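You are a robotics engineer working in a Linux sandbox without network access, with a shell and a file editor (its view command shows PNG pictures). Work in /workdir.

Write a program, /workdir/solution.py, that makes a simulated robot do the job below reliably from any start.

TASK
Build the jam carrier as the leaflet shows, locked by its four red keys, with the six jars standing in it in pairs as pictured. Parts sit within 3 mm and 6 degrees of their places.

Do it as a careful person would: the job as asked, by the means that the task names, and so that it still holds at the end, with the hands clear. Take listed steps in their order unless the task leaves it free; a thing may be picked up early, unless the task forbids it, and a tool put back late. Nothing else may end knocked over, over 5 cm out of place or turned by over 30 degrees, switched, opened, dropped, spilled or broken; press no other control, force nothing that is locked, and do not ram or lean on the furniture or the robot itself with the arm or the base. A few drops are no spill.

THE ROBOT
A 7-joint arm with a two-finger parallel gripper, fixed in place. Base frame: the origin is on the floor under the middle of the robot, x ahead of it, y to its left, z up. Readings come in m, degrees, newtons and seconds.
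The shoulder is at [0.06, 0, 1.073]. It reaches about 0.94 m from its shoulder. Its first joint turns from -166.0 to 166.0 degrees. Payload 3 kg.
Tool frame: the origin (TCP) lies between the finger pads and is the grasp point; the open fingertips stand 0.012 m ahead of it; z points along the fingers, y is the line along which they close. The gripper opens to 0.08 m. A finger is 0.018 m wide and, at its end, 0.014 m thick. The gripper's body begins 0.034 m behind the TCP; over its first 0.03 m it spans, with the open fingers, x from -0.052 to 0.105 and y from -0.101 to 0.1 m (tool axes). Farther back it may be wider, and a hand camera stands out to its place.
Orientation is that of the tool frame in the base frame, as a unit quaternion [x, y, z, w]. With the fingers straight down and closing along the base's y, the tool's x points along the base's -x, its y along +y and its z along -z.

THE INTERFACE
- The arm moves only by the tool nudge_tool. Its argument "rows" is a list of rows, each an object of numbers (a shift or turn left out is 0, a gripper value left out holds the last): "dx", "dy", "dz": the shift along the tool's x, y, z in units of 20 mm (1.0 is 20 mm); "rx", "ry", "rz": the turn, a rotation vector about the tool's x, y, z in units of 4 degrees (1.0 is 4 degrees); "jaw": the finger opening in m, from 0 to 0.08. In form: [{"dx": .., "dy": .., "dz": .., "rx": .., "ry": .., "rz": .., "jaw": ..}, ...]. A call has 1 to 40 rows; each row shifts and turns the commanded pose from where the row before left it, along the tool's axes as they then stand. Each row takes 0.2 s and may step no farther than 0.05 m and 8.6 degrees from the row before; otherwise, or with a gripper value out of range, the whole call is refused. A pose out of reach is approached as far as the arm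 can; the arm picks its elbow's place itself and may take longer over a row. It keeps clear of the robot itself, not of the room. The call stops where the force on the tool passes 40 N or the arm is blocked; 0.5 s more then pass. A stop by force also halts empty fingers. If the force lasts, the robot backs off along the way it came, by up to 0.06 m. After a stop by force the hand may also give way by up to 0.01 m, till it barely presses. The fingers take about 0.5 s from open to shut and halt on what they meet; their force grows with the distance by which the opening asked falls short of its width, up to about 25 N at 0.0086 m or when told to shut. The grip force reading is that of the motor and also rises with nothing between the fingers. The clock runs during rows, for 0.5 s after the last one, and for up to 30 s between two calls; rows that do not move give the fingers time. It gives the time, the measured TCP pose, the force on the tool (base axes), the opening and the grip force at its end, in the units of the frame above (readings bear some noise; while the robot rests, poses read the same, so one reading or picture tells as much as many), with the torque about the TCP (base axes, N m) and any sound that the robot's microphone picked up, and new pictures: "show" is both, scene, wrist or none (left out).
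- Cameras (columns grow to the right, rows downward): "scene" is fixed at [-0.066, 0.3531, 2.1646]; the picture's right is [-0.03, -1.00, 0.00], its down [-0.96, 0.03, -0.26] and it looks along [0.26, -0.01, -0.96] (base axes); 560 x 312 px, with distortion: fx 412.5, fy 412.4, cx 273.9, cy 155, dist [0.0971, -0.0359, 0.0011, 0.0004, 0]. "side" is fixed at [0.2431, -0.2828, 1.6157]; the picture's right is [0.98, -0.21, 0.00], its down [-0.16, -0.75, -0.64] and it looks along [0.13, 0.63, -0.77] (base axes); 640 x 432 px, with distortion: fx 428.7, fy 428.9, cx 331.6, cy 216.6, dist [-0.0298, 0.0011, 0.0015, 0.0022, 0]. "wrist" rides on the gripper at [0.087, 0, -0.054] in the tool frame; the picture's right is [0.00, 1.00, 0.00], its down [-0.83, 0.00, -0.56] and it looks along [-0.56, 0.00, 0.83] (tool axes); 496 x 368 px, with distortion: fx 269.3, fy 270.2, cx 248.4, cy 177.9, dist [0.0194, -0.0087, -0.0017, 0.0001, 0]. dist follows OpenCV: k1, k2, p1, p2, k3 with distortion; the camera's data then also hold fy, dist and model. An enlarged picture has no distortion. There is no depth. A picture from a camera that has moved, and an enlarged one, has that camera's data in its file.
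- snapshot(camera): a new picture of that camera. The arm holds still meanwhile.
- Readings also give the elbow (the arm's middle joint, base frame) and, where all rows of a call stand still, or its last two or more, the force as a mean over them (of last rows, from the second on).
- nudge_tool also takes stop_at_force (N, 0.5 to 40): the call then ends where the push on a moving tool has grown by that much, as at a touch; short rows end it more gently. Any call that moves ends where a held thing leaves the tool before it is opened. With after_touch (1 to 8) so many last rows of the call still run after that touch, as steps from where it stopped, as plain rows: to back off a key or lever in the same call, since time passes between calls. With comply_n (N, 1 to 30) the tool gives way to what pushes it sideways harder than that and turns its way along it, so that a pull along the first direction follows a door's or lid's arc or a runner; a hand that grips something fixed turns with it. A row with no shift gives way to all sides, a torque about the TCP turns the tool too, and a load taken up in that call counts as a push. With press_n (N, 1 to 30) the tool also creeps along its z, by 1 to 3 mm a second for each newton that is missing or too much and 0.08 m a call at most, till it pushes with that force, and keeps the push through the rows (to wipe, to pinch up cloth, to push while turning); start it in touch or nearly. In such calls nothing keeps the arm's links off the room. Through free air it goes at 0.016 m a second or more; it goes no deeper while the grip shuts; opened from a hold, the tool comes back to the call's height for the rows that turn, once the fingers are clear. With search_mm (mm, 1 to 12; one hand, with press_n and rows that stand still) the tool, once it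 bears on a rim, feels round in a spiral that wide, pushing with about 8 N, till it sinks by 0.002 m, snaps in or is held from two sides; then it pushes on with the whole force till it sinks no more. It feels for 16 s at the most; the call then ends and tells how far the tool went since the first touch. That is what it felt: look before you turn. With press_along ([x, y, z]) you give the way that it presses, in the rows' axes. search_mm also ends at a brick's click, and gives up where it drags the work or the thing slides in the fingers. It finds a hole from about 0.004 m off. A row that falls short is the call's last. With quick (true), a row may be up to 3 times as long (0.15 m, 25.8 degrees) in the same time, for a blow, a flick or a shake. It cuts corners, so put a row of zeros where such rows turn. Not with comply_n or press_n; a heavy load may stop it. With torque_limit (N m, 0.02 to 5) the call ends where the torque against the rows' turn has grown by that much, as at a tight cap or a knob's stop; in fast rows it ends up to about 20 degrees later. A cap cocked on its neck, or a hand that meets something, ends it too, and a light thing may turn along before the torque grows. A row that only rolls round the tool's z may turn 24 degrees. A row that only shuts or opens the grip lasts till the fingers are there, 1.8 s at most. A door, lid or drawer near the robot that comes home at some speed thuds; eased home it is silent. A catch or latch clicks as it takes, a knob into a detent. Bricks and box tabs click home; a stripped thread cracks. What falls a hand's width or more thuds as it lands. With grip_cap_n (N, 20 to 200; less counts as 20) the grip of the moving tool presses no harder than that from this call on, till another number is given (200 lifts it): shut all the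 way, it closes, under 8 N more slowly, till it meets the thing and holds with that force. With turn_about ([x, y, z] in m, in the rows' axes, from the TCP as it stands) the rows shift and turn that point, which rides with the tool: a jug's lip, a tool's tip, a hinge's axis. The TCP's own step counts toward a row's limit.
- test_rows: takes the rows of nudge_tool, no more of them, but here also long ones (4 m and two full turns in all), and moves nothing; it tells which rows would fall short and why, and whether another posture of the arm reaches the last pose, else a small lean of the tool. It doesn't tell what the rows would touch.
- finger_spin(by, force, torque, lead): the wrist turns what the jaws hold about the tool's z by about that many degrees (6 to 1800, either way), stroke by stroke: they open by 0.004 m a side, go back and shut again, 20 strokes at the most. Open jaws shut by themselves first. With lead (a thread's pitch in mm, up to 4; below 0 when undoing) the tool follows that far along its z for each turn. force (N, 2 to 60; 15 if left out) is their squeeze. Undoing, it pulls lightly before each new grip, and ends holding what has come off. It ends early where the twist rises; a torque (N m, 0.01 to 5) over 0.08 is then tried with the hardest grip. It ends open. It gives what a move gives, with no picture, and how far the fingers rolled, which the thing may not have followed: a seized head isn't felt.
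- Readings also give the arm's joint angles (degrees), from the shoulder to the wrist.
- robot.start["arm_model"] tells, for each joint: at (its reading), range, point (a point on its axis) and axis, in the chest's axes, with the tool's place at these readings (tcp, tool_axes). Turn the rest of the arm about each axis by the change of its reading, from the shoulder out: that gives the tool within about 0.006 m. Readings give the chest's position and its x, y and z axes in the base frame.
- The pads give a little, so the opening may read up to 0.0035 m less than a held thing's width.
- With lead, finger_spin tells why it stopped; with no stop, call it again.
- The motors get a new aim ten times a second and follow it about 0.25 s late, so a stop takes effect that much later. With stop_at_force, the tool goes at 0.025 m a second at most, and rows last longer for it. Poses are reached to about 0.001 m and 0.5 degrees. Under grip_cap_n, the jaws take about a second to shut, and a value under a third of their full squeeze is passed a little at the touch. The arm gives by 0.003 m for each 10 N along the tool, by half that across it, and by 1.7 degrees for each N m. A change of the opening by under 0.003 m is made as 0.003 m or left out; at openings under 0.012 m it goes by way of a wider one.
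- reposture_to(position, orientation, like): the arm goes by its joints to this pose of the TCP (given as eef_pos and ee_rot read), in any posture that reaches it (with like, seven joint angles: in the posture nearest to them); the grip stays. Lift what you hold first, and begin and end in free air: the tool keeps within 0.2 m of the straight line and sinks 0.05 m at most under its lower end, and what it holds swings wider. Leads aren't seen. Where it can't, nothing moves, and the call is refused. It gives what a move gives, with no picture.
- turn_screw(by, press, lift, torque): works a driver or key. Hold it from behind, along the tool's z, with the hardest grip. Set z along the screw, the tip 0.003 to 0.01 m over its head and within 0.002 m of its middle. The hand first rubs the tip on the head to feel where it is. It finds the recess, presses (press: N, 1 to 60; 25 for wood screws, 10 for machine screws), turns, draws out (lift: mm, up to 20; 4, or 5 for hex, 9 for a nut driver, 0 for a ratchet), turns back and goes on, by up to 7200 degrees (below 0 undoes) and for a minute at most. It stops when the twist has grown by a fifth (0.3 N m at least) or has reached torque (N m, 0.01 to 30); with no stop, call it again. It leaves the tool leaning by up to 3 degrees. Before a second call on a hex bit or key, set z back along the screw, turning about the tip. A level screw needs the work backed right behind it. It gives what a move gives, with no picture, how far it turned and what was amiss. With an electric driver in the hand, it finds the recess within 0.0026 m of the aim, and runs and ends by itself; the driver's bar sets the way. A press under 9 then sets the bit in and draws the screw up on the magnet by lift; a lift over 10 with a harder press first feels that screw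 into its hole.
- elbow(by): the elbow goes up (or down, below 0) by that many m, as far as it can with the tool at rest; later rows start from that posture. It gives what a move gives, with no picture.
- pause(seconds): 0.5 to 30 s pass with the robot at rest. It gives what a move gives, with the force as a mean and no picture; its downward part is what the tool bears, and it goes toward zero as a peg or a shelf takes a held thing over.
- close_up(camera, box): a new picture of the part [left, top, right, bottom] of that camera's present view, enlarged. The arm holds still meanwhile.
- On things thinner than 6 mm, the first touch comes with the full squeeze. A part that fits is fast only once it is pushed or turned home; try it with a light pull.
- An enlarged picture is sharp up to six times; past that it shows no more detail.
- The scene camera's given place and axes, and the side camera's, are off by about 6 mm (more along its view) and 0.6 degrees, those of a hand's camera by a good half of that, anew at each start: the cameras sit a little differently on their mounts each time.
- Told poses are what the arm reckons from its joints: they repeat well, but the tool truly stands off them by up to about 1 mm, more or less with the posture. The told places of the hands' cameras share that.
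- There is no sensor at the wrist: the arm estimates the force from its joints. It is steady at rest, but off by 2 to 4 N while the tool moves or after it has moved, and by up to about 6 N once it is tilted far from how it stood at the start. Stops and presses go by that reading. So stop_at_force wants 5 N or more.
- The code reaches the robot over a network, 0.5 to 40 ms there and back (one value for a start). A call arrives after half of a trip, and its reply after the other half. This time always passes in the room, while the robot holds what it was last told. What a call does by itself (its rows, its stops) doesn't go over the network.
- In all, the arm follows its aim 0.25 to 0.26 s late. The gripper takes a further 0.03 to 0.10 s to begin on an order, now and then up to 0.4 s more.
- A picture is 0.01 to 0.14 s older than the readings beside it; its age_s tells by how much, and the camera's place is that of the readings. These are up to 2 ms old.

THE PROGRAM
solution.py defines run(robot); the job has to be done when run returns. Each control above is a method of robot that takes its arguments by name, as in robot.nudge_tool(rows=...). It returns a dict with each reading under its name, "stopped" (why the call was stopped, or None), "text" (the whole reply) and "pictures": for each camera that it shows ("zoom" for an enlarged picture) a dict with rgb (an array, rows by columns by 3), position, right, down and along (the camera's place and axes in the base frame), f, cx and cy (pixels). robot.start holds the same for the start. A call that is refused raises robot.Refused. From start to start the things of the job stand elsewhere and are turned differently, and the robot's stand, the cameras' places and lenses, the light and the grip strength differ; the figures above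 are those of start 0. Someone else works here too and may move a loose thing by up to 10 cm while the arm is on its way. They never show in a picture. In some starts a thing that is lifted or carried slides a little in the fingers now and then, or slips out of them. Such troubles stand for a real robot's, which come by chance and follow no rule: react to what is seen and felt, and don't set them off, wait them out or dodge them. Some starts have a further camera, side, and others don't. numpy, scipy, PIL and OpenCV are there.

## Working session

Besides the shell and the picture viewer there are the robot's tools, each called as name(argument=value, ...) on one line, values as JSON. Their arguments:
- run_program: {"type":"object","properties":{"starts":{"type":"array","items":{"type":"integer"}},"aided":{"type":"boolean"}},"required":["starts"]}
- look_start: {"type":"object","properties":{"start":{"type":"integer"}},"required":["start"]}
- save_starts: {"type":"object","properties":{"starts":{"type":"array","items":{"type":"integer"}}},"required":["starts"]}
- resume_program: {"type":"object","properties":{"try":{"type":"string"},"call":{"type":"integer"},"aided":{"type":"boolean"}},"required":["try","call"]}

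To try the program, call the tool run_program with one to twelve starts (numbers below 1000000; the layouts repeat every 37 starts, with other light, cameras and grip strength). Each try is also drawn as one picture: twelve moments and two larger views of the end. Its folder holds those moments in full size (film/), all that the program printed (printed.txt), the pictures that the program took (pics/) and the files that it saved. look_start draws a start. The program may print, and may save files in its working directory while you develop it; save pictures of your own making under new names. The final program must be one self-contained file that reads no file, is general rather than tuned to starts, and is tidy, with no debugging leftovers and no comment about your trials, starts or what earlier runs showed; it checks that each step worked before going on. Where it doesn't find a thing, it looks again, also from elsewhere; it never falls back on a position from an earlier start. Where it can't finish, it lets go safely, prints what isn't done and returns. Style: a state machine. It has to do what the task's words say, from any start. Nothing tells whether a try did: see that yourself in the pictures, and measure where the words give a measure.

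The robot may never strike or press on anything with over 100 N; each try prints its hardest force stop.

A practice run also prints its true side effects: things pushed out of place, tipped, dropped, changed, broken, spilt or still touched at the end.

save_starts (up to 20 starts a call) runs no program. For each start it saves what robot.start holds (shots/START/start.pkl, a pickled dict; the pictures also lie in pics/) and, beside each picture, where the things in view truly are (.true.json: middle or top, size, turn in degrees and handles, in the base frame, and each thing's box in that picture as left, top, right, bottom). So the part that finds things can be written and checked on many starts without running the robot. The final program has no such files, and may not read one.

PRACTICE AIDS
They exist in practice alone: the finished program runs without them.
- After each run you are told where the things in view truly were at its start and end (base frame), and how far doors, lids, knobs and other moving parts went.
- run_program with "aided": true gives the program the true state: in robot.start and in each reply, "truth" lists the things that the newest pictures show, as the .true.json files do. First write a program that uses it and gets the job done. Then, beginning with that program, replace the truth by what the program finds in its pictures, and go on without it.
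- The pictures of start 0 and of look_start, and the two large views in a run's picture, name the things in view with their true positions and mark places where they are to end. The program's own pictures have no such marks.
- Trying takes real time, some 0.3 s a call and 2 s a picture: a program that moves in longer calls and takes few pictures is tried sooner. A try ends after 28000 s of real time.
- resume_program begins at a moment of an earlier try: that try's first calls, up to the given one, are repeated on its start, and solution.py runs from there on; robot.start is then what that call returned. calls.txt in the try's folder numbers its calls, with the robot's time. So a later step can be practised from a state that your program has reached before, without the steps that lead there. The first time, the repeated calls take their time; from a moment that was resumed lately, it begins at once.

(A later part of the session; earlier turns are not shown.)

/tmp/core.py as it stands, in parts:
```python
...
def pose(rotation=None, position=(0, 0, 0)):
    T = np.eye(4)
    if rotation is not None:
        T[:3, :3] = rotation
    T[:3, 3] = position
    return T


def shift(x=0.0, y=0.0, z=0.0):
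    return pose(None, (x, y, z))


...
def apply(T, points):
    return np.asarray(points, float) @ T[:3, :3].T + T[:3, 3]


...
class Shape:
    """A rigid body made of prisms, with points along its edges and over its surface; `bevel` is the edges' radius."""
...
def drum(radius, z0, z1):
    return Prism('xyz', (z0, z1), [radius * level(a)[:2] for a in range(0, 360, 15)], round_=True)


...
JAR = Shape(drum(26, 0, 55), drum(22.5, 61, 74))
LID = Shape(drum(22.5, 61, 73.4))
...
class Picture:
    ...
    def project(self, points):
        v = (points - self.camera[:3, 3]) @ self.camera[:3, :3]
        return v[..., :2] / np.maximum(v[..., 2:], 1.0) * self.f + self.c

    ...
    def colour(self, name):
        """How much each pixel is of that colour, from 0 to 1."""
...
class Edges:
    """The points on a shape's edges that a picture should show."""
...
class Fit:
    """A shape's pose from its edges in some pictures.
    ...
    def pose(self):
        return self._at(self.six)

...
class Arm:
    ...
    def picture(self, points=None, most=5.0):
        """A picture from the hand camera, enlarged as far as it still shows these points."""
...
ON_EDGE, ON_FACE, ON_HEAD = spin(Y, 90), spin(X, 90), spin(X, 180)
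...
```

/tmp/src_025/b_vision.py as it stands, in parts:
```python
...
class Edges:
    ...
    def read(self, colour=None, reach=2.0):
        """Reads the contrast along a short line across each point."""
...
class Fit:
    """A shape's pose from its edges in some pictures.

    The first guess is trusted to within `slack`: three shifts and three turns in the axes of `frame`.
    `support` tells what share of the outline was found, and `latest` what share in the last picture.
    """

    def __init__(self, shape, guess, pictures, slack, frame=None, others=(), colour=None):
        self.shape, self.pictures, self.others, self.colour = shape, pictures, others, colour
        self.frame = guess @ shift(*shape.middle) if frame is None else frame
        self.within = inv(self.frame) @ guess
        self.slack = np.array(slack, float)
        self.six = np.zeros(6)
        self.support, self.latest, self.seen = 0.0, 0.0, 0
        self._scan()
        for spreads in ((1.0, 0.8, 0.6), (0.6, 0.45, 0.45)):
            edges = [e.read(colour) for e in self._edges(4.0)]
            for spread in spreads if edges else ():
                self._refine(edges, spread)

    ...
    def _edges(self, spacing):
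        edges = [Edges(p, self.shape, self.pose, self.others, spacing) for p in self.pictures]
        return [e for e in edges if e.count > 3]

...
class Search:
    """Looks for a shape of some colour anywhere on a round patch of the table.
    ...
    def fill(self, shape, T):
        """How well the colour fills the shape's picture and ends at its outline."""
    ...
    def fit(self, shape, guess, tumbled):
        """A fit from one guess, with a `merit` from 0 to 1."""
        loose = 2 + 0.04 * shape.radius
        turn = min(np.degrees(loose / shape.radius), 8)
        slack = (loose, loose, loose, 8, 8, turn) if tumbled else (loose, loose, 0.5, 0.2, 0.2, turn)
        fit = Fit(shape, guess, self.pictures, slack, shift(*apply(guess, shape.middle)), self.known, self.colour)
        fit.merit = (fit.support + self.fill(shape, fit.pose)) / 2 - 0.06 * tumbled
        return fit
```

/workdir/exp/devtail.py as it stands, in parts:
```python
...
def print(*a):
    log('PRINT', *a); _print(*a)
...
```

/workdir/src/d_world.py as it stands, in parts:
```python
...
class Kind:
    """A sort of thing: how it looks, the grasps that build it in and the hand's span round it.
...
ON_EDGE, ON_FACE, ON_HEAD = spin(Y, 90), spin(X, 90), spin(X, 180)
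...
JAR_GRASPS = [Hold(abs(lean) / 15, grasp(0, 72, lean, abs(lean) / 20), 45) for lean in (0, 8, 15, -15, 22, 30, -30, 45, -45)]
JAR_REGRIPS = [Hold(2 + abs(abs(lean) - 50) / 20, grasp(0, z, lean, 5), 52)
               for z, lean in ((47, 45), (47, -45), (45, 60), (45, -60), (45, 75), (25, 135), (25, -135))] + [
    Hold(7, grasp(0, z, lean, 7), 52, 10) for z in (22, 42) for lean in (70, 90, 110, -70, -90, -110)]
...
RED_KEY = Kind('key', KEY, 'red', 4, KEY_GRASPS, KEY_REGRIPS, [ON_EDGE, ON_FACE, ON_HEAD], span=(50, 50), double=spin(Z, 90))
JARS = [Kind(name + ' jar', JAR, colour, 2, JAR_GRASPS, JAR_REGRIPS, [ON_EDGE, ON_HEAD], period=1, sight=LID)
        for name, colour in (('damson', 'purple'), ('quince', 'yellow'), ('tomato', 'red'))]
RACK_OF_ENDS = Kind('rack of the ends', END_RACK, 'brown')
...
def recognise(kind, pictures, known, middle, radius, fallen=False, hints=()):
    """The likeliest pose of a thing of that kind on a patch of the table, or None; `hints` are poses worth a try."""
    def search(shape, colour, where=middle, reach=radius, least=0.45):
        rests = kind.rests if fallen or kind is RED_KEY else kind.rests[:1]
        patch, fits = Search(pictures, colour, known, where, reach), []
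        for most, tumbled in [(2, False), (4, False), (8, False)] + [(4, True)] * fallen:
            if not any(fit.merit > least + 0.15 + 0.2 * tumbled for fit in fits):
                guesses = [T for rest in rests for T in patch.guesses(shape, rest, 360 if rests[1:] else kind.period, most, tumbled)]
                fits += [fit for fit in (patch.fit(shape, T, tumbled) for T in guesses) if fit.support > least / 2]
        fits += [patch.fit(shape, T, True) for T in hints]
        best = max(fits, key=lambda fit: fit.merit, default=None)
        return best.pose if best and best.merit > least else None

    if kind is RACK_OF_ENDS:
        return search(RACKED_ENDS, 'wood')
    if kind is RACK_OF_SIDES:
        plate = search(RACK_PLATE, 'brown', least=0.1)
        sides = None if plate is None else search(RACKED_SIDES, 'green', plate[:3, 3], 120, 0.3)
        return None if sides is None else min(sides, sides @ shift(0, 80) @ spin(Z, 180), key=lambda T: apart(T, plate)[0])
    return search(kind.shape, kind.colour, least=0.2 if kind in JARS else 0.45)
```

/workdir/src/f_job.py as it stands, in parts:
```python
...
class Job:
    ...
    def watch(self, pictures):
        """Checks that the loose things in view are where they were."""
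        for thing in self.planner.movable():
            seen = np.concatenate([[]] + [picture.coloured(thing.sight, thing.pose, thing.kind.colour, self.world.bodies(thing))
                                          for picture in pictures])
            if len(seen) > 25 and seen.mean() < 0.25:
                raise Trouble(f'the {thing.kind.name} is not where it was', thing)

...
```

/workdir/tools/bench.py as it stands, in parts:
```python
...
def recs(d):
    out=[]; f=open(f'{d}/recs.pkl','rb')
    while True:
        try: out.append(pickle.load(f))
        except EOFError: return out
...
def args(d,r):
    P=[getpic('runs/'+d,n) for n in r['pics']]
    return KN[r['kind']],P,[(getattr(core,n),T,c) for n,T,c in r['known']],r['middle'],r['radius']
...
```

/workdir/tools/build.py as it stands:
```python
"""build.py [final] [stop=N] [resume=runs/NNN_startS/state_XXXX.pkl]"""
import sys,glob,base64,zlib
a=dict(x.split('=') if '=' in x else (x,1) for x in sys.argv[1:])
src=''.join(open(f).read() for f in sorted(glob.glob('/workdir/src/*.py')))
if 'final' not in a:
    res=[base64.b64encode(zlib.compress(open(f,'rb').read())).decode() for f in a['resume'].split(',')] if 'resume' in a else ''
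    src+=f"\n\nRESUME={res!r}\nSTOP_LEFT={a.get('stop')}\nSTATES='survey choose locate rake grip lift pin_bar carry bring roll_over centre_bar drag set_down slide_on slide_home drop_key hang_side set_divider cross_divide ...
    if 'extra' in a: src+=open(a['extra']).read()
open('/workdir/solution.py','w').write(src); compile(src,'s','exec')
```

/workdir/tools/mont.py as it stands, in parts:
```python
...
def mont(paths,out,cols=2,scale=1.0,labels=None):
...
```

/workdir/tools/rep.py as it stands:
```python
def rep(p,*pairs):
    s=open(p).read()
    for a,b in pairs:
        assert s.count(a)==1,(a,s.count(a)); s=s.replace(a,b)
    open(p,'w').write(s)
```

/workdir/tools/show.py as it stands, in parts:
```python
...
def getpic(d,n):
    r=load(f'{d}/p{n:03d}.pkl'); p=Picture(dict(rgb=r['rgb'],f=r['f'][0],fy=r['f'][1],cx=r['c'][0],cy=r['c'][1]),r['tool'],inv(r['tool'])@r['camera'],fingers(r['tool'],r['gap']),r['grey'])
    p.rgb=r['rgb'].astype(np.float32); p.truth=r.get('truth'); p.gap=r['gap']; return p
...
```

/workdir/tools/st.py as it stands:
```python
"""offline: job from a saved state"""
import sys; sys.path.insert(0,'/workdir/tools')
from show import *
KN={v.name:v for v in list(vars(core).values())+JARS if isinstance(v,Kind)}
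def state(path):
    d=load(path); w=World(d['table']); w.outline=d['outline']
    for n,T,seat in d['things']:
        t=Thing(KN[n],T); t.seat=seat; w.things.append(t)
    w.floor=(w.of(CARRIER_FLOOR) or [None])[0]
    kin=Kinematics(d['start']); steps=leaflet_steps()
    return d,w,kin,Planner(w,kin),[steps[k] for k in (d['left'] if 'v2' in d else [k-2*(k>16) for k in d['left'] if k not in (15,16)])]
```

```bash
cd /workdir && cat > /tmp/j2.py <<'E'
import sys; sys.path.insert(0,'/workdir/tools')
from bench import *
def rec(d,n): return [r for r in recs('runs/'+d) if n in r['pics']][0]
ims=[]
for d,ns,col,flip in (('028_start12',(224,225,229),'red',0),('028_start17',(203,205,208),'yellow',1),('028_start6',(268,269),'red',0),('028_start3',(202,203),'purple',0)):
    r=rec(d,ns[0] if not flip else 204); T=r['T']
    if flip: T=T@shift(0,0,67.3)@ON_HEAD@shift(0,0,-67.3)
    for n in ns:
        p=getpic('runs/'+d,n); im=p.rgb.astype(np.uint8).copy()
        S=Shape(drum(23,3,53),drum(22.5,61,73.4))
        e=Edges(p,S,T,[],spacing=5.0)
        for q in e.pixels: cv2.circle(im,tuple(((q+0.5)*16-8).astype(int)),11,(0,255,255),-1,cv2.LINE_AA,4)
        c=p.project(apply(T,JAR.middle)).astype(int); s=int(60*p.f[0]/np.linalg.norm(p.camera[:3,3]-apply(T,JAR.middle)))
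        m=(p.colour(col)[...,None]*np.ones(3)*255).astype(np.uint8)
        def crop(a): 
            a=np.pad(a,((400,400),(400,400),(0,0))); return cv2.resize(a[c[1]+400-s:c[1]+400+s,c[0]+400-s:c[0]+400+s],(300,300),interpolation=cv2.INTER_CUBIC)
        ims.append(np.vstack([crop(im),crop(m)]))
mont(ims,'/workdir/pics/m.png',5)
E
OMP_NUM_THREADS=1 python /tmp/j2.py
```

```text
(no output)
```

View /workdir/pics/m.png

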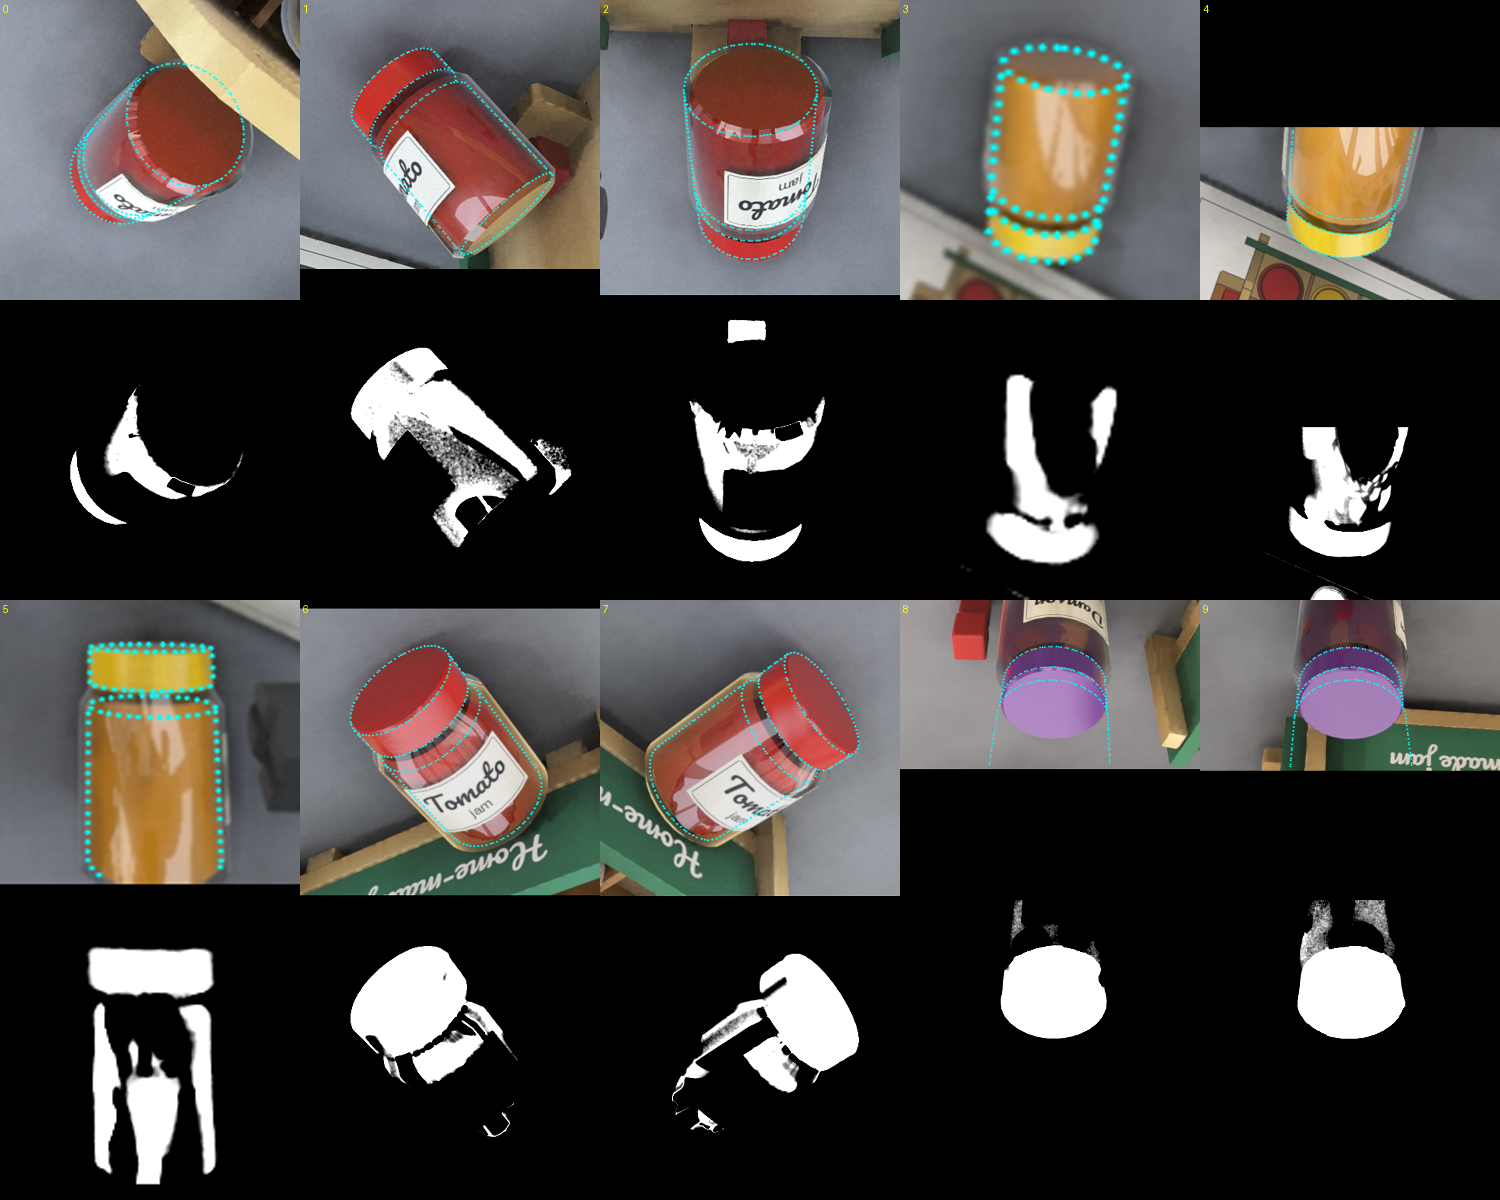

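```bash
cd /workdir && cat > /tmp/j3.py <<'E'
import sys; sys.path.insert(0,'/workdir/tools')
from bench import *
import glob
FL=shift(0,0,134.4)@ON_HEAD
JAM=Shape(drum(23,3,54),drum(22.5,61,73.4))
BODY=Shape(drum(26,0,55)); B2=Shape(drum(23,3,54))
for f in sorted(glob.glob('runs/*/recs.pkl')):
    d=f[5:-9]; k=0
    for r in recs('runs/'+d):
        if 'jar' not in r['kind'] or r['T'] is None: continue
        if r['T'][2,2]>0.95 and k>=1: continue
        k+=1
        if k>6: continue
        try: kind,P,known,mid,rad=args(d,r)
        except Exception as e: continue
        oth=[(s,T) for s,T,c in known]; row=[]
        for S,col in ((JAR,None),(JAM,None),(JAM,kind.colour),(LID,kind.colour)):
            a=[Fit(S,T,P,(1.5,1.5,1.5,2,2,.01),T@shift(0,0,67),oth,col) for T in (r['T'],r['T']@FL)]
            row.append('%.2f/%.2f'%(a[0].support,a[1].support))
        print(d,kind.name[:3],r['pics'][:3],'up %.2f'%r['T'][2,2],'z %.0f'%apply(r['T'],JAR.middle)[2],'low flip %.0f'%apply(r['T']@FL,JAR.corners)[:,2].min(),*row,flush=True)
E
OMP_NUM_THREADS=1 python /tmp/j3.py
```

```text
019_start12 qui [139, 140, 141] up -0.00 z 765 low flip 739 0.61/0.40 0.62/0.38 0.44/0.30 0.76/0.75
019_start6 qui [132, 133, 134] up 1.00 z 777 low flip 800 0.59/0.29 0.78/0.26 0.62/0.24 0.86/0.86
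021_start4 tom [173, 174, 175] up 1.00 z 776 low flip 799 0.64/0.26 0.68/0.34 0.61/0.30 0.77/0.77
022_start10 qui [164, 165] up 1.00 z 800 low flip 823 0.67/0.37 0.69/0.40 0.59/0.26 0.75/0.73
022_start10 tom [239, 240] up 0.07 z 864 low flip 841 0.57/0.31 0.47/0.34 0.28/0.21 0.36/0.34
022_start10 tom [241, 242] up -0.00 z 765 low flip 739 0.81/0.00 0.00/0.00 0.00/0.00 0.00/0.00
022_start10 tom [243, 244, 245] up -0.14 z 871 low flip 831 0.41/0.30 0.43/0.31 0.25/0.22 0.33/0.33
022_start10 tom [246, 247] up -0.72 z 843 low flip 755 0.33/0.33 0.32/0.37 0.15/0.18 0.15/0.14
022_start10 tom [248, 249, 250] up 0.34 z 856 low flip 842 0.56/0.26 0.46/0.27 0.38/0.20 0.49/0.51
022_start14 dam [73, 74, 75] up 1.00 z 777 low flip 801 0.62/0.32 0.67/0.36 0.54/0.30 0.74/0.76
022_start3 qui [131, 132, 133] up 1.00 z 777 low flip 800 0.64/0.23 0.75/0.35 0.63/0.34 0.87/0.87
023_start16 dam [27, 28, 29] up 1.00 z 776 low flip 799 0.67/0.28 0.70/0.35 0.56/0.32 0.78/0.79
025_start2 qui [26, 27, 28] up 1.00 z 777 low flip 800 0.64/0.27 0.76/0.37 0.59/0.28 0.87/0.86
028_start12 tom [222, 223] up -0.00 z 766 low flip 740 0.42/0.15 0.29/0.13 0.22/0.09 0.28/0.29
028_start12 tom [224, 225] up -0.72 z 783 low flip 695 0.70/0.33 0.54/0.35 0.32/0.27 0.45/0.46
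028_start12 tom [230, 231] up -0.71 z 783 low flip 695 0.72/0.29 0.58/0.30 0.36/0.21 0.46/0.43
028_start12 tom [232, 233] up -0.72 z 783 low flip 694 0.70/0.35 0.54/0.37 0.32/0.28 0.46/0.46
028_start12 tom [237, 238] up -0.68 z 779 low flip 694 0.75/0.29 0.48/0.34 0.39/0.21 0.40/0.48
028_start12 tom [239, 240] up -0.72 z 784 low flip 696 0.67/0.34 0.54/0.35 0.32/0.28 0.46/0.45
028_start13 qui [162, 163, 164] up 1.00 z 776 low flip 799 0.62/0.29 0.71/0.37 0.59/0.36 0.79/0.81
028_start17 qui [158, 159, 160] up 1.00 z 776 low flip 800 0.56/0.30 0.72/0.36 0.58/0.32 0.81/0.81
028_start17 qui [178, 179] up -0.28 z 776 low flip 724 0.37/0.26 0.29/0.29 0.18/0.13 0.27/0.25
028_start17 qui [180, 181] up 0.00 z 766 low flip 740 0.45/0.69 0.42/0.60 0.29/0.38 0.45/0.53
028_start17 qui [186, 187] up -0.00 z 765 low flip 739 0.41/0.64 0.42/0.58 0.34/0.35 0.63/0.61
028_start17 qui [188, 189] up 0.00 z 766 low flip 740 0.43/0.66 0.42/0.65 0.25/0.37 0.45/0.51
028_start17 qui [194, 195] up 0.00 z 766 low flip 740 0.48/0.60 0.47/0.65 0.35/0.39 0.54/0.63
028_start3 qui [58, 59, 60] up 1.00 z 777 low flip 800 0.67/0.35 0.74/0.38 0.58/0.35 0.90/0.91
028_start3 dam [202, 203] up -1.00 z 838 low flip 740 0.50/0.65 0.40/0.63 0.38/0.48 0.75/0.75
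028_start6 qui [171, 172, 173] up 1.00 z 777 low flip 800 0.68/0.30 0.65/0.35 0.59/0.28 0.76/0.77
028_start6 tom [265, 266, 267] up -0.00 z 766 low flip 740 0.71/0.31 0.70/0.33 0.49/0.28 0.81/0.82
028_start6 tom [268, 269] up -0.00 z 766 low flip 740 0.78/0.51 0.72/0.41 0.51/0.38 0.88/0.88
028_start9 dam [158, 159, 160] up 1.00 z 777 low flip 800 0.66/0.30 0.66/0.32 0.54/0.29 0.71/0.70
```

```bash
cd /workdir && cp -r src /tmp/src_028 && cat > /tmp/e.py <<'E'
import sys; sys.path.insert(0,'/workdir/tools')
from rep import rep
rep('src/b_vision.py',
("""    `support` tells what share of the outline was found, and `latest` what share in the last picture.
""","""    `support` tells what share of the outline was found, and `latest` what share in the last picture.
    Edges count most where the shape's colour is beside them, except those of a jar, which is of clear glass.
"""),
("""        self.shape, self.pictures, self.others, self.colour = shape, pictures, others, colour
""","""        self.shape, self.pictures, self.others, self.colour = shape, pictures, others, None if shape is JAR else colour
"""),
("edges = [e.read(colour) for e in self._edges(4.0)]","edges = [e.read(self.colour) for e in self._edges(4.0)]"),
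("self.fill(shape, fit.pose)) / 2","self.fill(LID if shape is JAR else shape, fit.pose)) / 2"))
rep('src/d_world.py',
("""JARS = [Kind(name + ' jar', JAR, colour, 2, JAR_GRASPS, JAR_REGRIPS, [ON_EDGE, ON_HEAD], period=1, sight=LID)
        for name, colour in""","""JARS = [Kind(name + ' jar', JAR, colour, 2, JAR_GRASPS, JAR_REGRIPS, [ON_EDGE, ON_HEAD], period=1, sight=LID,
             double=shift(*2 * LID.middle) @ ON_HEAD) for name, colour in"""),
("""                fits += [fit for fit in""","""                guesses += [T @ kind.double for T in guesses if fallen and kind in JARS]
                fits += [fit for fit in"""),
("least=0.2 if kind in JARS else 0.45)","least=0.35 if kind in JARS else 0.45)"))
rep('src/f_job.py',
("if len(seen) > 25 and seen.mean() < 0.25:","if len(seen) > 25 and seen.mean() < 0.25 and thing.sight is not JAR:"))
E
python /tmp/e.py && python tools/build.py && cat tools/dev.py | head -20 && cat > /tmp/j4.py <<'E'
import sys; sys.path.insert(0,'/workdir/tools')
from bench import *
import glob
_f=Search.fit; LOG=[]
def f2(self,*a):
    x=_f(self,*a); LOG.append(x); return x
Search.fit=f2
for f in sorted(glob.glob('runs/*/recs.pkl'))[int(sys.argv[1])::2]:
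    d=f[5:-9]; k=0
    for r in recs('runs/'+d):
        if 'jar' not in r['kind'] or r['radius']>300: continue
        if r['T'] is not None and r['T'][2,2]>0.95 and k>=2: continue
        k+=1
        if k>8: continue
        try: a=args(d,r)
        except Exception as e: continue
        LOG.clear(); t=time.time(); T=core.recognise(*a,fallen=True)
        b=max(LOG,key=lambda x:x.merit,default=None)
        s=lambda T: None if T is None else (apply(T,JAR.middle).round().astype(int).tolist(),float(T[2,2].round(2)))
        print(d,r['kind'][:3],r['pics'][:3],'R',r['radius'],s(r['T']),'->',s(T),b and '%.2f sup %.2f'%(b.merit,b.support),'%.0fs'%(time.time()-t),flush=True)
E
export OMP_NUM_THREADS=1; python /tmp/j4.py 0 > /tmp/o0 2>&1 & python /tmp/j4.py 1 > /tmp/o1 2>&1; wait; sort /tmp/o0 /tmp/o1
```

```text
import glob,pickle,sys,os,time
import numpy as np
_src=''.join(open(f).read() for f in sorted(glob.glob('/workdir/src/*.py')))
import os as _os; _t='/tmp/core_%d.tmp'%_os.getpid(); open(_t,'w').write(_src); _os.replace(_t,'/tmp/core.py')
sys.path.insert(0,'/tmp'); sys.path.insert(0,'/workdir/tools')
from core import *
import core
from mont import mont
np.set_printoptions(precision=2,suppress=True,linewidth=200)
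STARTS=[1,2,3,4,5,6,8,11,13,16,17,19]
def load(p): return pickle.load(open(p,'rb'))
def campose(d):
    return pose(Rotation.from_matrix(np.c_[d['right'],d['down'],d['along']]).as_matrix(),np.array(d['position'])*1000)
def toolpose(d): return pose(d['R'],np.array(d['eef'])*1000)
def overlay(pic,bodies,scale=2,others=(),col=(0,255,255)):
    im=cv2.resize(np.clip(pic.rgb,0,255).astype(np.uint8),None,fx=scale,fy=scale,interpolation=cv2.INTER_CUBIC)
    for shape,T in bodies:
        e=Edges(pic,shape,T,[o for o in others if o[1] is not T],spacing=3.0)
        for p,o in zip(e.pixels,e.outline):
            cv2.circle(im,tuple(((p+0.5)*scale*16-8).astype(int)),10,col if o else (255,0,255),-1,cv2.LINE_AA,4)
019_start12 qui [139, 140, 141] R 200 ([682, 25, 765], -0.0) -> ([682, 25, 765], -0.0) 0.75 sup 0.61 9s
019_start12 qui [142, 143] R 25 None -> ([683, 25, 765], 0.0) 0.79 sup 0.65 1s
019_start6 qui [132, 133, 134] R 200 ([773, 295, 777], 1.0) -> ([773, 295, 777], 1.0) 0.69 sup 0.61 13s
019_start6 qui [135, 136] R 25 None -> ([773, 296, 777], 1.0) 0.74 sup 0.69 1s
021_start4 tom [173, 174, 175] R 200 ([326, 442, 776], 1.0) -> ([326, 442, 776], 1.0) 0.75 sup 0.65 2s
021_start4 tom [176, 177] R 25 ([325, 442, 777], 1.0) -> ([325, 442, 777], 1.0) 0.70 sup 0.70 11s
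022_start10 qui [164, 165] R 200 ([548, 448, 800], 1.0) -> ([576, 457, 766], 0.0) 0.46 sup 0.45 14s
022_start10 qui [166, 167] R 25 ([548, 448, 800], 1.0) -> ([564, 460, 716], 1.0) 0.50 sup 0.98 19s
022_start10 tom [239, 240] R 200 ([543, 475, 864], 0.07) -> ([551, 477, 858], 0.3) 0.53 sup 0.48 15s
022_start10 tom [241, 242] R 25 ([530, 489, 765], -0.0) -> ([547, 478, 861], 0.19) 0.67 sup 0.66 19s
022_start10 tom [243, 244, 245] R 200 ([542, 479, 871], -0.14) -> ([550, 518, 766], 0.0) 0.64 sup 0.94 24s
022_start10 tom [246, 247] R 25 ([565, 480, 843], -0.72) -> None 0.25 sup 0.40 11s
022_start10 tom [248, 249, 250] R 200 ([552, 478, 856], 0.34) -> ([547, 478, 860], 0.19) 0.47 sup 0.59 23s
022_start10 tom [251, 252] R 25 ([574, 474, 765], -0.0) -> ([548, 476, 863], 0.23) 0.60 sup 0.58 19s
022_start14 dam [73, 74, 75] R 200 ([398, 308, 777], 1.0) -> ([398, 308, 778], 1.0) 0.79 sup 0.65 2s
022_start14 dam [76, 77] R 25 ([398, 308, 777], 1.0) -> ([398, 308, 777], 1.0) 0.76 sup 0.67 1s
022_start3 qui [131, 132, 133] R 200 ([558, -499, 777], 1.0) -> ([558, -498, 777], 1.0) 0.75 sup 0.65 2s
022_start3 qui [134, 135] R 25 ([559, -499, 777], 1.0) -> ([559, -499, 777], 1.0) 0.73 sup 0.70 1s
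023_start16 dam [27, 28, 29] R 200 ([465, 314, 776], 1.0) -> ([465, 313, 776], 1.0) 0.81 sup 0.66 2s
023_start16 dam [30, 31] R 25 ([465, 314, 776], 1.0) -> ([465, 314, 776], 1.0) 0.76 sup 0.61 1s
025_start2 qui [26, 27, 28] R 200 ([405, -587, 777], 1.0) -> ([405, -587, 777], 1.0) 0.74 sup 0.66 1s
025_start2 qui [29, 30] R 25 ([405, -587, 777], 1.0) -> ([405, -587, 777], 1.0) 0.73 sup 0.68 1s
028_start12 tom [222, 223] R 200 ([665, 421, 766], -0.0) -> ([599, 500, 777], 1.0) 0.64 sup 0.51 9s
028_start12 tom [224, 225] R 25 ([656, 418, 783], -0.72) -> ([657, 418, 782], -0.7) 0.54 sup 0.71 21s
028_start12 tom [230, 231] R 200 ([657, 417, 783], -0.71) -> ([658, 418, 780], -0.68) 0.52 sup 0.73 12s
028_start12 tom [232, 233] R 25 ([657, 418, 783], -0.72) -> ([657, 418, 783], -0.73) 0.53 sup 0.71 22s
028_start12 tom [237, 238] R 200 ([658, 419, 779], -0.68) -> ([658, 419, 779], -0.68) 0.55 sup 0.77 15s
028_start12 tom [239, 240] R 25 ([656, 417, 784], -0.72) -> ([658, 419, 781], -0.7) 0.55 sup 0.72 21s
028_start12 tom [245, 246] R 200 ([658, 418, 780], -0.68) -> ([658, 419, 779], -0.68) 0.53 sup 0.74 16s
028_start12 tom [247, 248] R 25 ([656, 417, 785], -0.74) -> ([657, 419, 781], -0.7) 0.52 sup 0.66 20s
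028_start13 qui [162, 163, 164] R 200 ([720, -25, 776], 1.0) -> ([720, -25, 776], 1.0) 0.78 sup 0.63 1s
028_start13 qui [165, 166] R 25 ([720, -24, 776], 1.0) -> ([720, -24, 776], 1.0) 0.79 sup 0.75 1s
028_start17 qui [158, 159, 160] R 200 ([751, 154, 776], 1.0) -> ([751, 154, 776], 1.0) 0.69 sup 0.59 13s
028_start17 qui [161, 162] R 25 ([751, 154, 777], 1.0) -> ([750, 154, 777], 1.0) 0.53 sup 0.70 10s
028_start17 qui [178, 179] R 200 ([712, 531, 776], -0.28) -> ([572, 558, 765], 0.0) 0.53 sup 0.38 10s
028_start17 qui [180, 181] R 25 ([703, 530, 766], 0.0) -> ([686, 472, 766], 0.0) 0.64 sup 0.69 19s
028_start17 qui [186, 187] R 200 ([703, 530, 765], -0.0) -> ([686, 472, 765], 0.0) 0.67 sup 0.61 16s
028_start17 qui [188, 189] R 25 ([703, 530, 766], 0.0) -> ([686, 472, 766], 0.0) 0.63 sup 0.68 11s
028_start17 qui [194, 195] R 200 ([706, 528, 766], 0.0) -> ([686, 472, 765], 0.0) 0.68 sup 0.60 11s
028_start17 qui [196, 197] R 25 ([703, 530, 767], 0.0) -> ([686, 472, 766], 0.0) 0.63 sup 0.69 19s
028_start3 dam [202, 203] R 25 ([573, -177, 838], -1.0) -> ([574, -177, 777], 1.0) 0.77 sup 0.65 1s
028_start3 qui [58, 59, 60] R 200 ([653, -510, 777], 1.0) -> ([653, -510, 777], 1.0) 0.70 sup 0.68 2s
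028_start3 qui [61, 62] R 25 ([653, -510, 777], 1.0) -> ([653, -510, 777], 1.0) 0.72 sup 0.69 1s
028_start6 qui [171, 172, 173] R 200 ([501, 479, 777], 1.0) -> ([501, 479, 777], 1.0) 0.77 sup 0.68 2s
028_start6 qui [174, 175] R 25 ([501, 479, 777], 1.0) -> ([501, 479, 777], 1.0) 0.77 sup 0.75 2s
028_start6 tom [265, 266, 267] R 200 ([268, 469, 766], -0.0) -> ([268, 468, 766], -0.0) 0.76 sup 0.72 2s
028_start6 tom [268, 269] R 25 ([268, 469, 766], -0.0) -> ([268, 469, 766], -0.0) 0.85 sup 0.78 2s
028_start9 dam [158, 159, 160] R 200 ([544, 225, 777], 1.0) -> ([544, 225, 777], 1.0) 0.81 sup 0.66 2s
028_start9 dam [161, 162] R 25 ([544, 225, 777], 1.0) -> ([544, 225, 777], 1.0) 0.79 sup 0.66 1s
```

```bash
cd /workdir && sed -n 1,75p src/e_plan.py; cat > /tmp/j5.py <<'E'
import sys; sys.path.insert(0,'/workdir/tools')
from bench import *
_f=Search.fit; LOG=[]
def f2(self,*a):
    x=_f(self,*a); x.fill=self.fill(LID,x.pose); LOG.append(x); return x
Search.fit=f2
ims=[]
for d,n in eval(sys.argv[1]):
    r=[r for r in recs('runs/'+d) if n in r['pics']][0]; a=args(d,r); LOG.clear(); T=core.recognise(*a,fallen=True)
    for x in sorted(LOG,key=lambda x:-x.merit)[:4]: print(d,n,apply(x.pose,JAR.middle).round(),x.pose[2,2].round(2),'m %.2f sup %.2f n %d fill %.2f'%(x.merit,x.support,x.seen,x.fill))
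    for p in a[1][:2]:
        im=p.rgb.astype(np.uint8).copy()
        for P,c in ((T,(0,255,255)),):
            if P is None: continue
            for q in Edges(p,JAR,P,[],spacing=5.0).pixels: cv2.circle(im,tuple(((q+0.5)*16-8).astype(int)),14,c,-1,cv2.LINE_AA,4)
        ims.append(im[::-1,::-1].copy())
mont(ims,'/workdir/pics/m.png',3 if len(ims)%3==0 else 4)
E
OMP_NUM_THREADS=1 python /tmp/j5.py "[('022_start10',164),('028_start12',222),('028_start17',178)]"
```

```text
# ---------------------------------------------------------------- planning

HOVER = 100.0
TABLE_MARGIN = 90.0
MOVABLE = {RED_KEY: 2.0, HANDLE_BAR: 4.0, **{jar: 2.0 for jar in JARS}}
# The room that building needs, in the carrier's frame: half length, half width and the height that may stand there.
ROOM = ((160, 90, 0), (255, 25, 0), (195, 115, 48), (130, 175, 85))
LATE_ROOM = ((140, 90, 0), (130, 175, 85))
FLOOR_ROOM = ((131, 28, 0), (94, 72, 0))
CARRIER_ROOM = ((125, 84, 0),)
BAR_SHOVES = dict(push_bar=Hold(0, grasp(71, 17), 20), centre_bar=Hold(0, grasp(0, 17), 20))
KEY_TOOL, DIVIDER_TOOL = grasp(-116.5, 46, -41), spin(Z, 90) @ grasp(35, 71, 48)


class Step:
    """A part to be built in. Each goal is a seat in the carrier and the pose at which the part is lowered.

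    It is brought to `hover` above that pose, held off it in one of the ways `askew`; `within` is how near its seat it must be seen.
    """

    def __init__(self, kind, method, seats, away=0.0, proud=0.0, turns=None, room=LATE_ROOM, hover=HOVER, askew=(UPRIGHT,),
                 within=3.0):
        self.kind, self.method, self.room, self.within = kind, method, room, within
        self.hovers = [shift(0, 0, hover) @ T for T in askew]
        self.goals = [(end @ seat @ turn, end @ shift(-away, 0, proud) @ seat @ turn)
                      for end, seat in seats for turn in turns or kind.turns]


THREAD_BAR, PUSH_BAR, CENTRE_BAR = [
    Step(HANDLE_BAR, method, [(end, shift(x, 0, 128)) for end in BOTH_WAYS], away, turns=[UPRIGHT], hover=30)
    for method, x, away in (('thread_bar', -95, 148), ('push_bar', 0, 0), ('centre_bar', 0, 0))]


def leaflet_steps():
    """The steps in the leaflet's order, but for those of the bar, which come before the last two keys."""
    def pair(kind, method, seat, **options):
        return [Step(kind, method, [(end, seat)], **options) for end in BOTH_WAYS]

    return (pair(CARRIER_END, 'slide_on', shift(-95) @ spin(Z, 90), away=47, room=ROOM, hover=45)
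            + pair(RED_KEY, 'drop_key', shift(-108.5, 0, 4), proud=4, turns=[UPRIGHT], room=ROOM, hover=60,
                   askew=[shift(-8)], within=6)
            + pair(CARRIER_SIDE, 'hang_side', shift(0, 64, 24))
            + [Step(LONG_DIVIDER, 'set_divider', [(UPRIGHT, shift(0, 0, 18))], askew=[spin(Z, 24), spin(Z, -24)])]
            + pair(SHORT_DIVIDER, 'cross_divider', shift(30.4, 0, 24) @ spin(Z, 90), proud=8)
            + [Step(JARS[k], 'stand_jar', [(UPRIGHT, shift(61 * (k - 1), y, 24))], within=5) for k in (1, 0, 2) for y in (-32, 32)]
            + pair(RED_KEY, 'pin_bar', shift(-108.5, 0, 124), proud=3, turns=[UPRIGHT], hover=52, askew=[shift(-5)], within=6))


class Move:
    """A thing, the hold on it and where it is lowered: in the carrier for a step, else on the table or into a slot."""

    def __init__(self, thing, hold, entry, method, step=None, seat=None, slot=None):
        self.thing, self.hold, self.width = thing, hold, hold.width
        self.entry, self.method, self.step, self.seat, self.slot = entry, method, step, seat, slot


def intrusion(points, T, room):
    """How deep each point reaches into the room of a carrier standing at T."""
    x, y, z = np.moveaxis(np.abs(apply(inv(T), points)), -1, 0)
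    return np.max([np.where(z >= height, np.minimum(length - x, width - y), -99) for length, width, height in room], 0)


def leant(slot, share=1.0):
    """The turn that takes a plate from standing straight in a slot to leaning in it."""
    axis = slot.rack.pose @ shift(0, slot.y, (8 + slot.rack.shape.high[2]) / 2)
    return axis @ spin(X, share * slot.lean) @ inv(axis)


class Planner:
    def __init__(self, world, kinematics):
        self.world, self.kinematics = world, kinematics
        self.lean_strains = {}
        self.site, self.room, self.lane, self.stuck = None, ROOM, [], []
022_start10 164 [576. 457. 766.] 0.0 m 0.46 sup 0.45 n 36 fill 0.47
022_start10 164 [553. 449. 716.] 1.0 m 0.40 sup 0.78 n 4 fill 0.03
022_start10 164 [634. 439. 766.] -0.0 m 0.34 sup 0.22 n 54 fill 0.47
022_start10 164 [546. 447. 800.] 1.0 m 0.33 sup 0.74 n 101 fill 0.05
028_start12 222 [599. 500. 777.] 1.0 m 0.64 sup 0.51 n 13 fill 0.76
028_start12 222 [610. 492. 838.] -1.0 m 0.57 sup 0.39 n 72 fill 0.75
028_start12 222 [659. 418. 778.] -0.74 m 0.57 sup 0.67 n 82 fill 0.59
028_start12 222 [660. 417. 776.] -0.81 m 0.53 sup 0.57 n 76 fill 0.61
028_start17 178 [572. 558. 765.] 0.0 m 0.53 sup 0.38 n 12 fill 0.67
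028_start17 178 [563. 546. 776.] 1.0 m 0.49 sup 0.27 n 56 fill 0.71
028_start17 178 [554. 551. 776.] 1.0 m 0.47 sup 0.23 n 51 fill 0.72
028_start17 178 [686. 472. 765.] 0.02 m 0.46 sup 0.63 n 113 fill 0.40
```

View /workdir/pics/m.png

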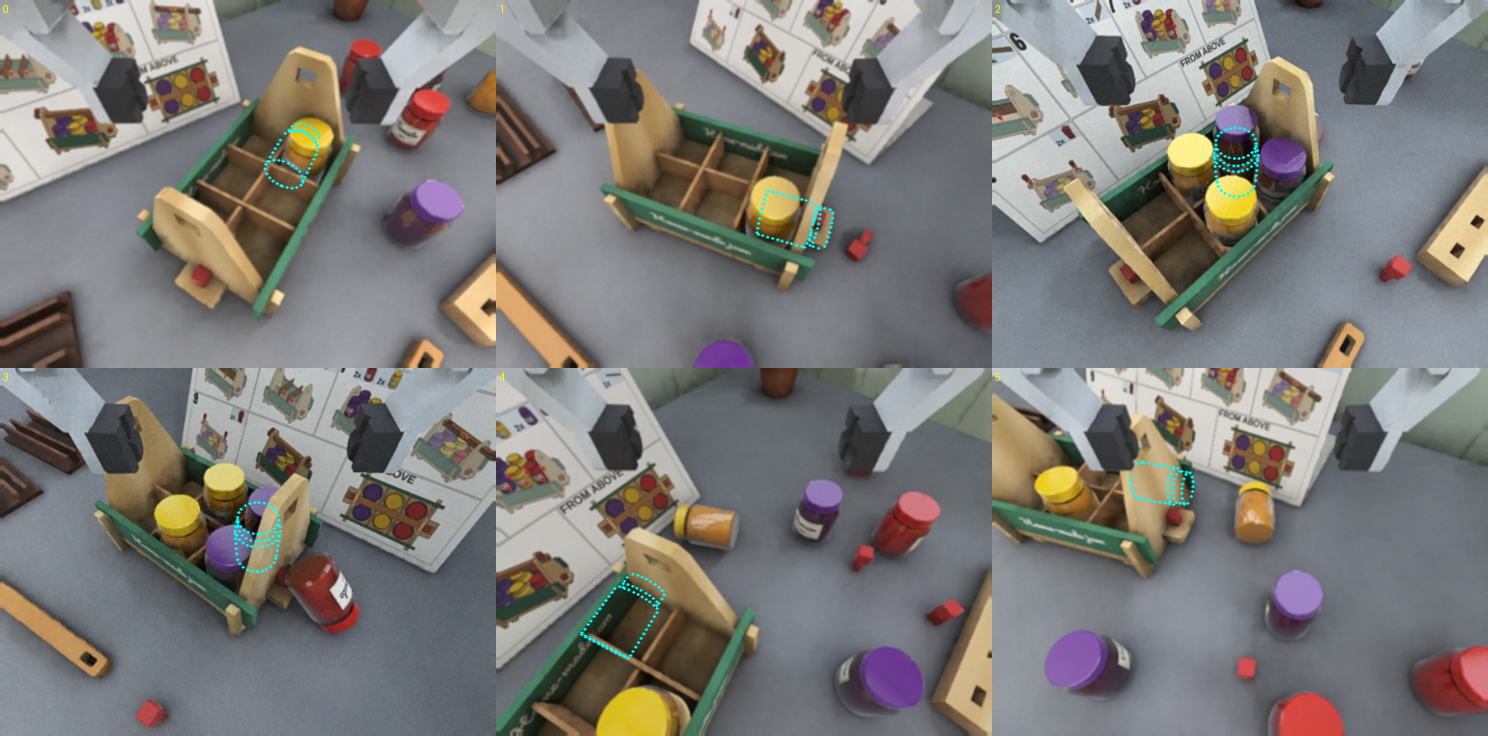

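```bash
cd /workdir && sed -n 88,148p src/a_geometry.py; grep -n "class Obstacles" -A52 src/c_arm.py
```

```text
    def __init__(self, axes, span, outline, *holes, round_=False):
        self.axes = ['xyz'.index(a) for a in axes]
        self.low, self.high = span
        self.round = round_
        loops = [self._wound(outline, 1)] + [self._wound(h, -1) for h in holes]
        self.a = np.vstack(loops)
        self.outer = slice(len(loops[0]))
        starts = np.cumsum([0] + [len(loop) for loop in loops])
        self.following = np.concatenate([np.roll(np.arange(a, b), -1) for a, b in zip(starts, starts[1:])])
        self.b = self.a[self.following]
        self.normal = unit((self.b - self.a)[:, ::-1] * (1, -1))
        self.normal_before = self.normal[np.argsort(self.following)]
        self.corners = np.vstack([self.lift(self.a, self.low), self.lift(self.a, self.high)])

    @staticmethod
    def _wound(loop, sense):
        p = np.array(loop, float)
        area = np.sum(p[:, 0] * np.roll(p[:, 1], -1) - p[:, 1] * np.roll(p[:, 0], -1))
        return p if area * sense > 0 else p[::-1]

    def lift(self, flat, height):
        out = np.empty((len(flat), 3))
        out[:, self.axes[:2]] = flat
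        out[:, self.axes[2]] = height
        return out

    def covers(self, flat):
        u, v = flat[:, :1], flat[:, 1:]
        (au, av), (bu, bv) = self.a.T, self.b.T
        spans = (av > v) != (bv > v)
        return (spans & (u < au + (v - av) * (bu - au) / np.where(bv == av, 1, bv - av))).sum(1) % 2 == 1

    def hides(self, points, eye):
        """For each point, whether its line to the eye passes through the prism."""
        p = points[:, self.axes]
        d = eye[self.axes] - p
        w = np.where(np.abs(d[:, 2]) < 1e-9, 1e-9, d[:, 2])
        ends = np.clip(np.sort(np.c_[self.low - p[:, 2], self.high - p[:, 2]] / w[:, None], 1), 0, 1)
        s, e = p[:, :2] + d[:, :2] * ends[:, :1], p[:, :2] + d[:, :2] * ends[:, 1:]
        near = (ends[:, 1] > ends[:, 0]) & (np.maximum(s, e) > self.a.min(0)).all(1) \
            & (np.minimum(s, e) < self.a.max(0)).all(1)
        s, e = s[near, None], e[near, None]

        def side(a, b, c):
            return (b[..., 0] - a[..., 0]) * (c[..., 1] - a[..., 1]) > (b[..., 1] - a[..., 1]) * (c[..., 0] - a[..., 0])

        cut = (side(s, e, self.a) != side(s, e, self.b)) & (side(self.a, self.b, s) != side(self.a, self.b, e))
        near[near] = cut.any(1) | self.covers(s[:, 0])
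        return near

    def edges(self):
        """Each edge as its ends, the normals of its two faces and whether it only shows in outline."""
        out = []
        walls, before = self.lift(self.normal, 0), self.lift(self.normal_before, 0)
        for height, sense in ((self.low, -1), (self.high, 1)):
            cap = np.eye(3)[self.axes[2]] * sense
            out += [(a, b, n, cap, False) for a, b, n in zip(self.lift(self.a, height), self.lift(self.b, height), walls)]
        return out + [(a, b, n, m, self.round)
                      for a, b, n, m in zip(self.lift(self.a, self.low), self.lift(self.a, self.high), walls, before)]

    def skin(self, step):
122:class Obstacles:
123-    """The table and the things on it, to be kept clear of."""
124-    FAR = 30.0
125-
126-    def __init__(self, bodies, table):
127-        self.table = table
128-        points = np.vstack([np.empty((0, 3))] + [apply(T, shape.cloud) for shape, T in bodies])
129-        self.points = points[points[:, 2] > table + 4].astype(np.float32)
130-
131-    def clearance(self, tool, gap, load=None):
132-        """How near the hand and its load come to anything."""
133-        frames, halves = blocks_of(gap, load)
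134-        frames = tool @ frames
135-        extents = (np.abs(frames[:, :3, :3]) @ halves[..., None])[..., 0]
136-        lows, highs = frames[:, :3, 3] - extents, frames[:, :3, 3] + extents
137-        least = min(self.FAR, lows[:, 2].min() - self.table)
138-        points = self._within(self.points, lows.min(0) - least, highs.max(0) + least) if least > 0 else []
139-        for frame, half, low, high in zip(frames, halves, lows, highs) if len(points) else ():
140-            near = self._within(points, low - max(least, 0), high + max(least, 0))
141-            if len(near):
142-                least = min(least, box_distance(apply(inv(frame), near), half).min())
143-        return least
144-
145-    def arm_clearance(self, joints):
146-        """How near the wrist and the forearm come to anything."""
147-        balls = np.linspace(joints[5], joints[3], 6)[:4]
148-        near = self._within(self.points, balls.min(0) - 100, balls.max(0) + 100)
149-        least = np.linalg.norm(near[::3, None] - balls, axis=2).min() if len(near) else np.inf
150-        return min(least, balls[:, 2].min() - self.table) - 70
151-
152-    @staticmethod
153-    def _within(points, low, high):
154-        for k in (2, 0, 1):
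155-            points = points[(points[:, k] > low[k]) & (points[:, k] < high[k])]
156-        return points
157-
158-
159-class Relief:
160-    """A map of how high the things stand, widened by a safe margin, to tell how low the loaded hand can pass."""
161-    CELL, HALF, MARGIN = 10.0, 160, 25.0
162-
163-    def __init__(self, obstacles, gap, load):
164-        heights = np.full((2 * self.HALF,) * 2, obstacles.table, np.float32)
165-        np.maximum.at(heights, self._cells(obstacles.points), obstacles.points[:, 2])
166-        self.heights = cv2.dilate(heights, np.uint8(np.hypot(*np.mgrid[-3:4, -3:4]) < 3.7)) + self.MARGIN
167-        self.points = np.vstack([apply(frame, list(itertools.product(*[np.linspace(-h, h, int(h / 14) + 2) for h in half])))
168-                                 for frame, half in zip(*blocks_of(gap, load))])
169-
170-    def _cells(self, points):
171-        return tuple(np.clip(points[..., k] / self.CELL + self.HALF, 0, 2 * self.HALF - 1).astype(int) for k in (0, 1))
172-
173-    def lowest(self, tool, offsets=np.zeros(3)):
174-        """The least height for the tool in this pose, or for each of some level offsets from it."""
```

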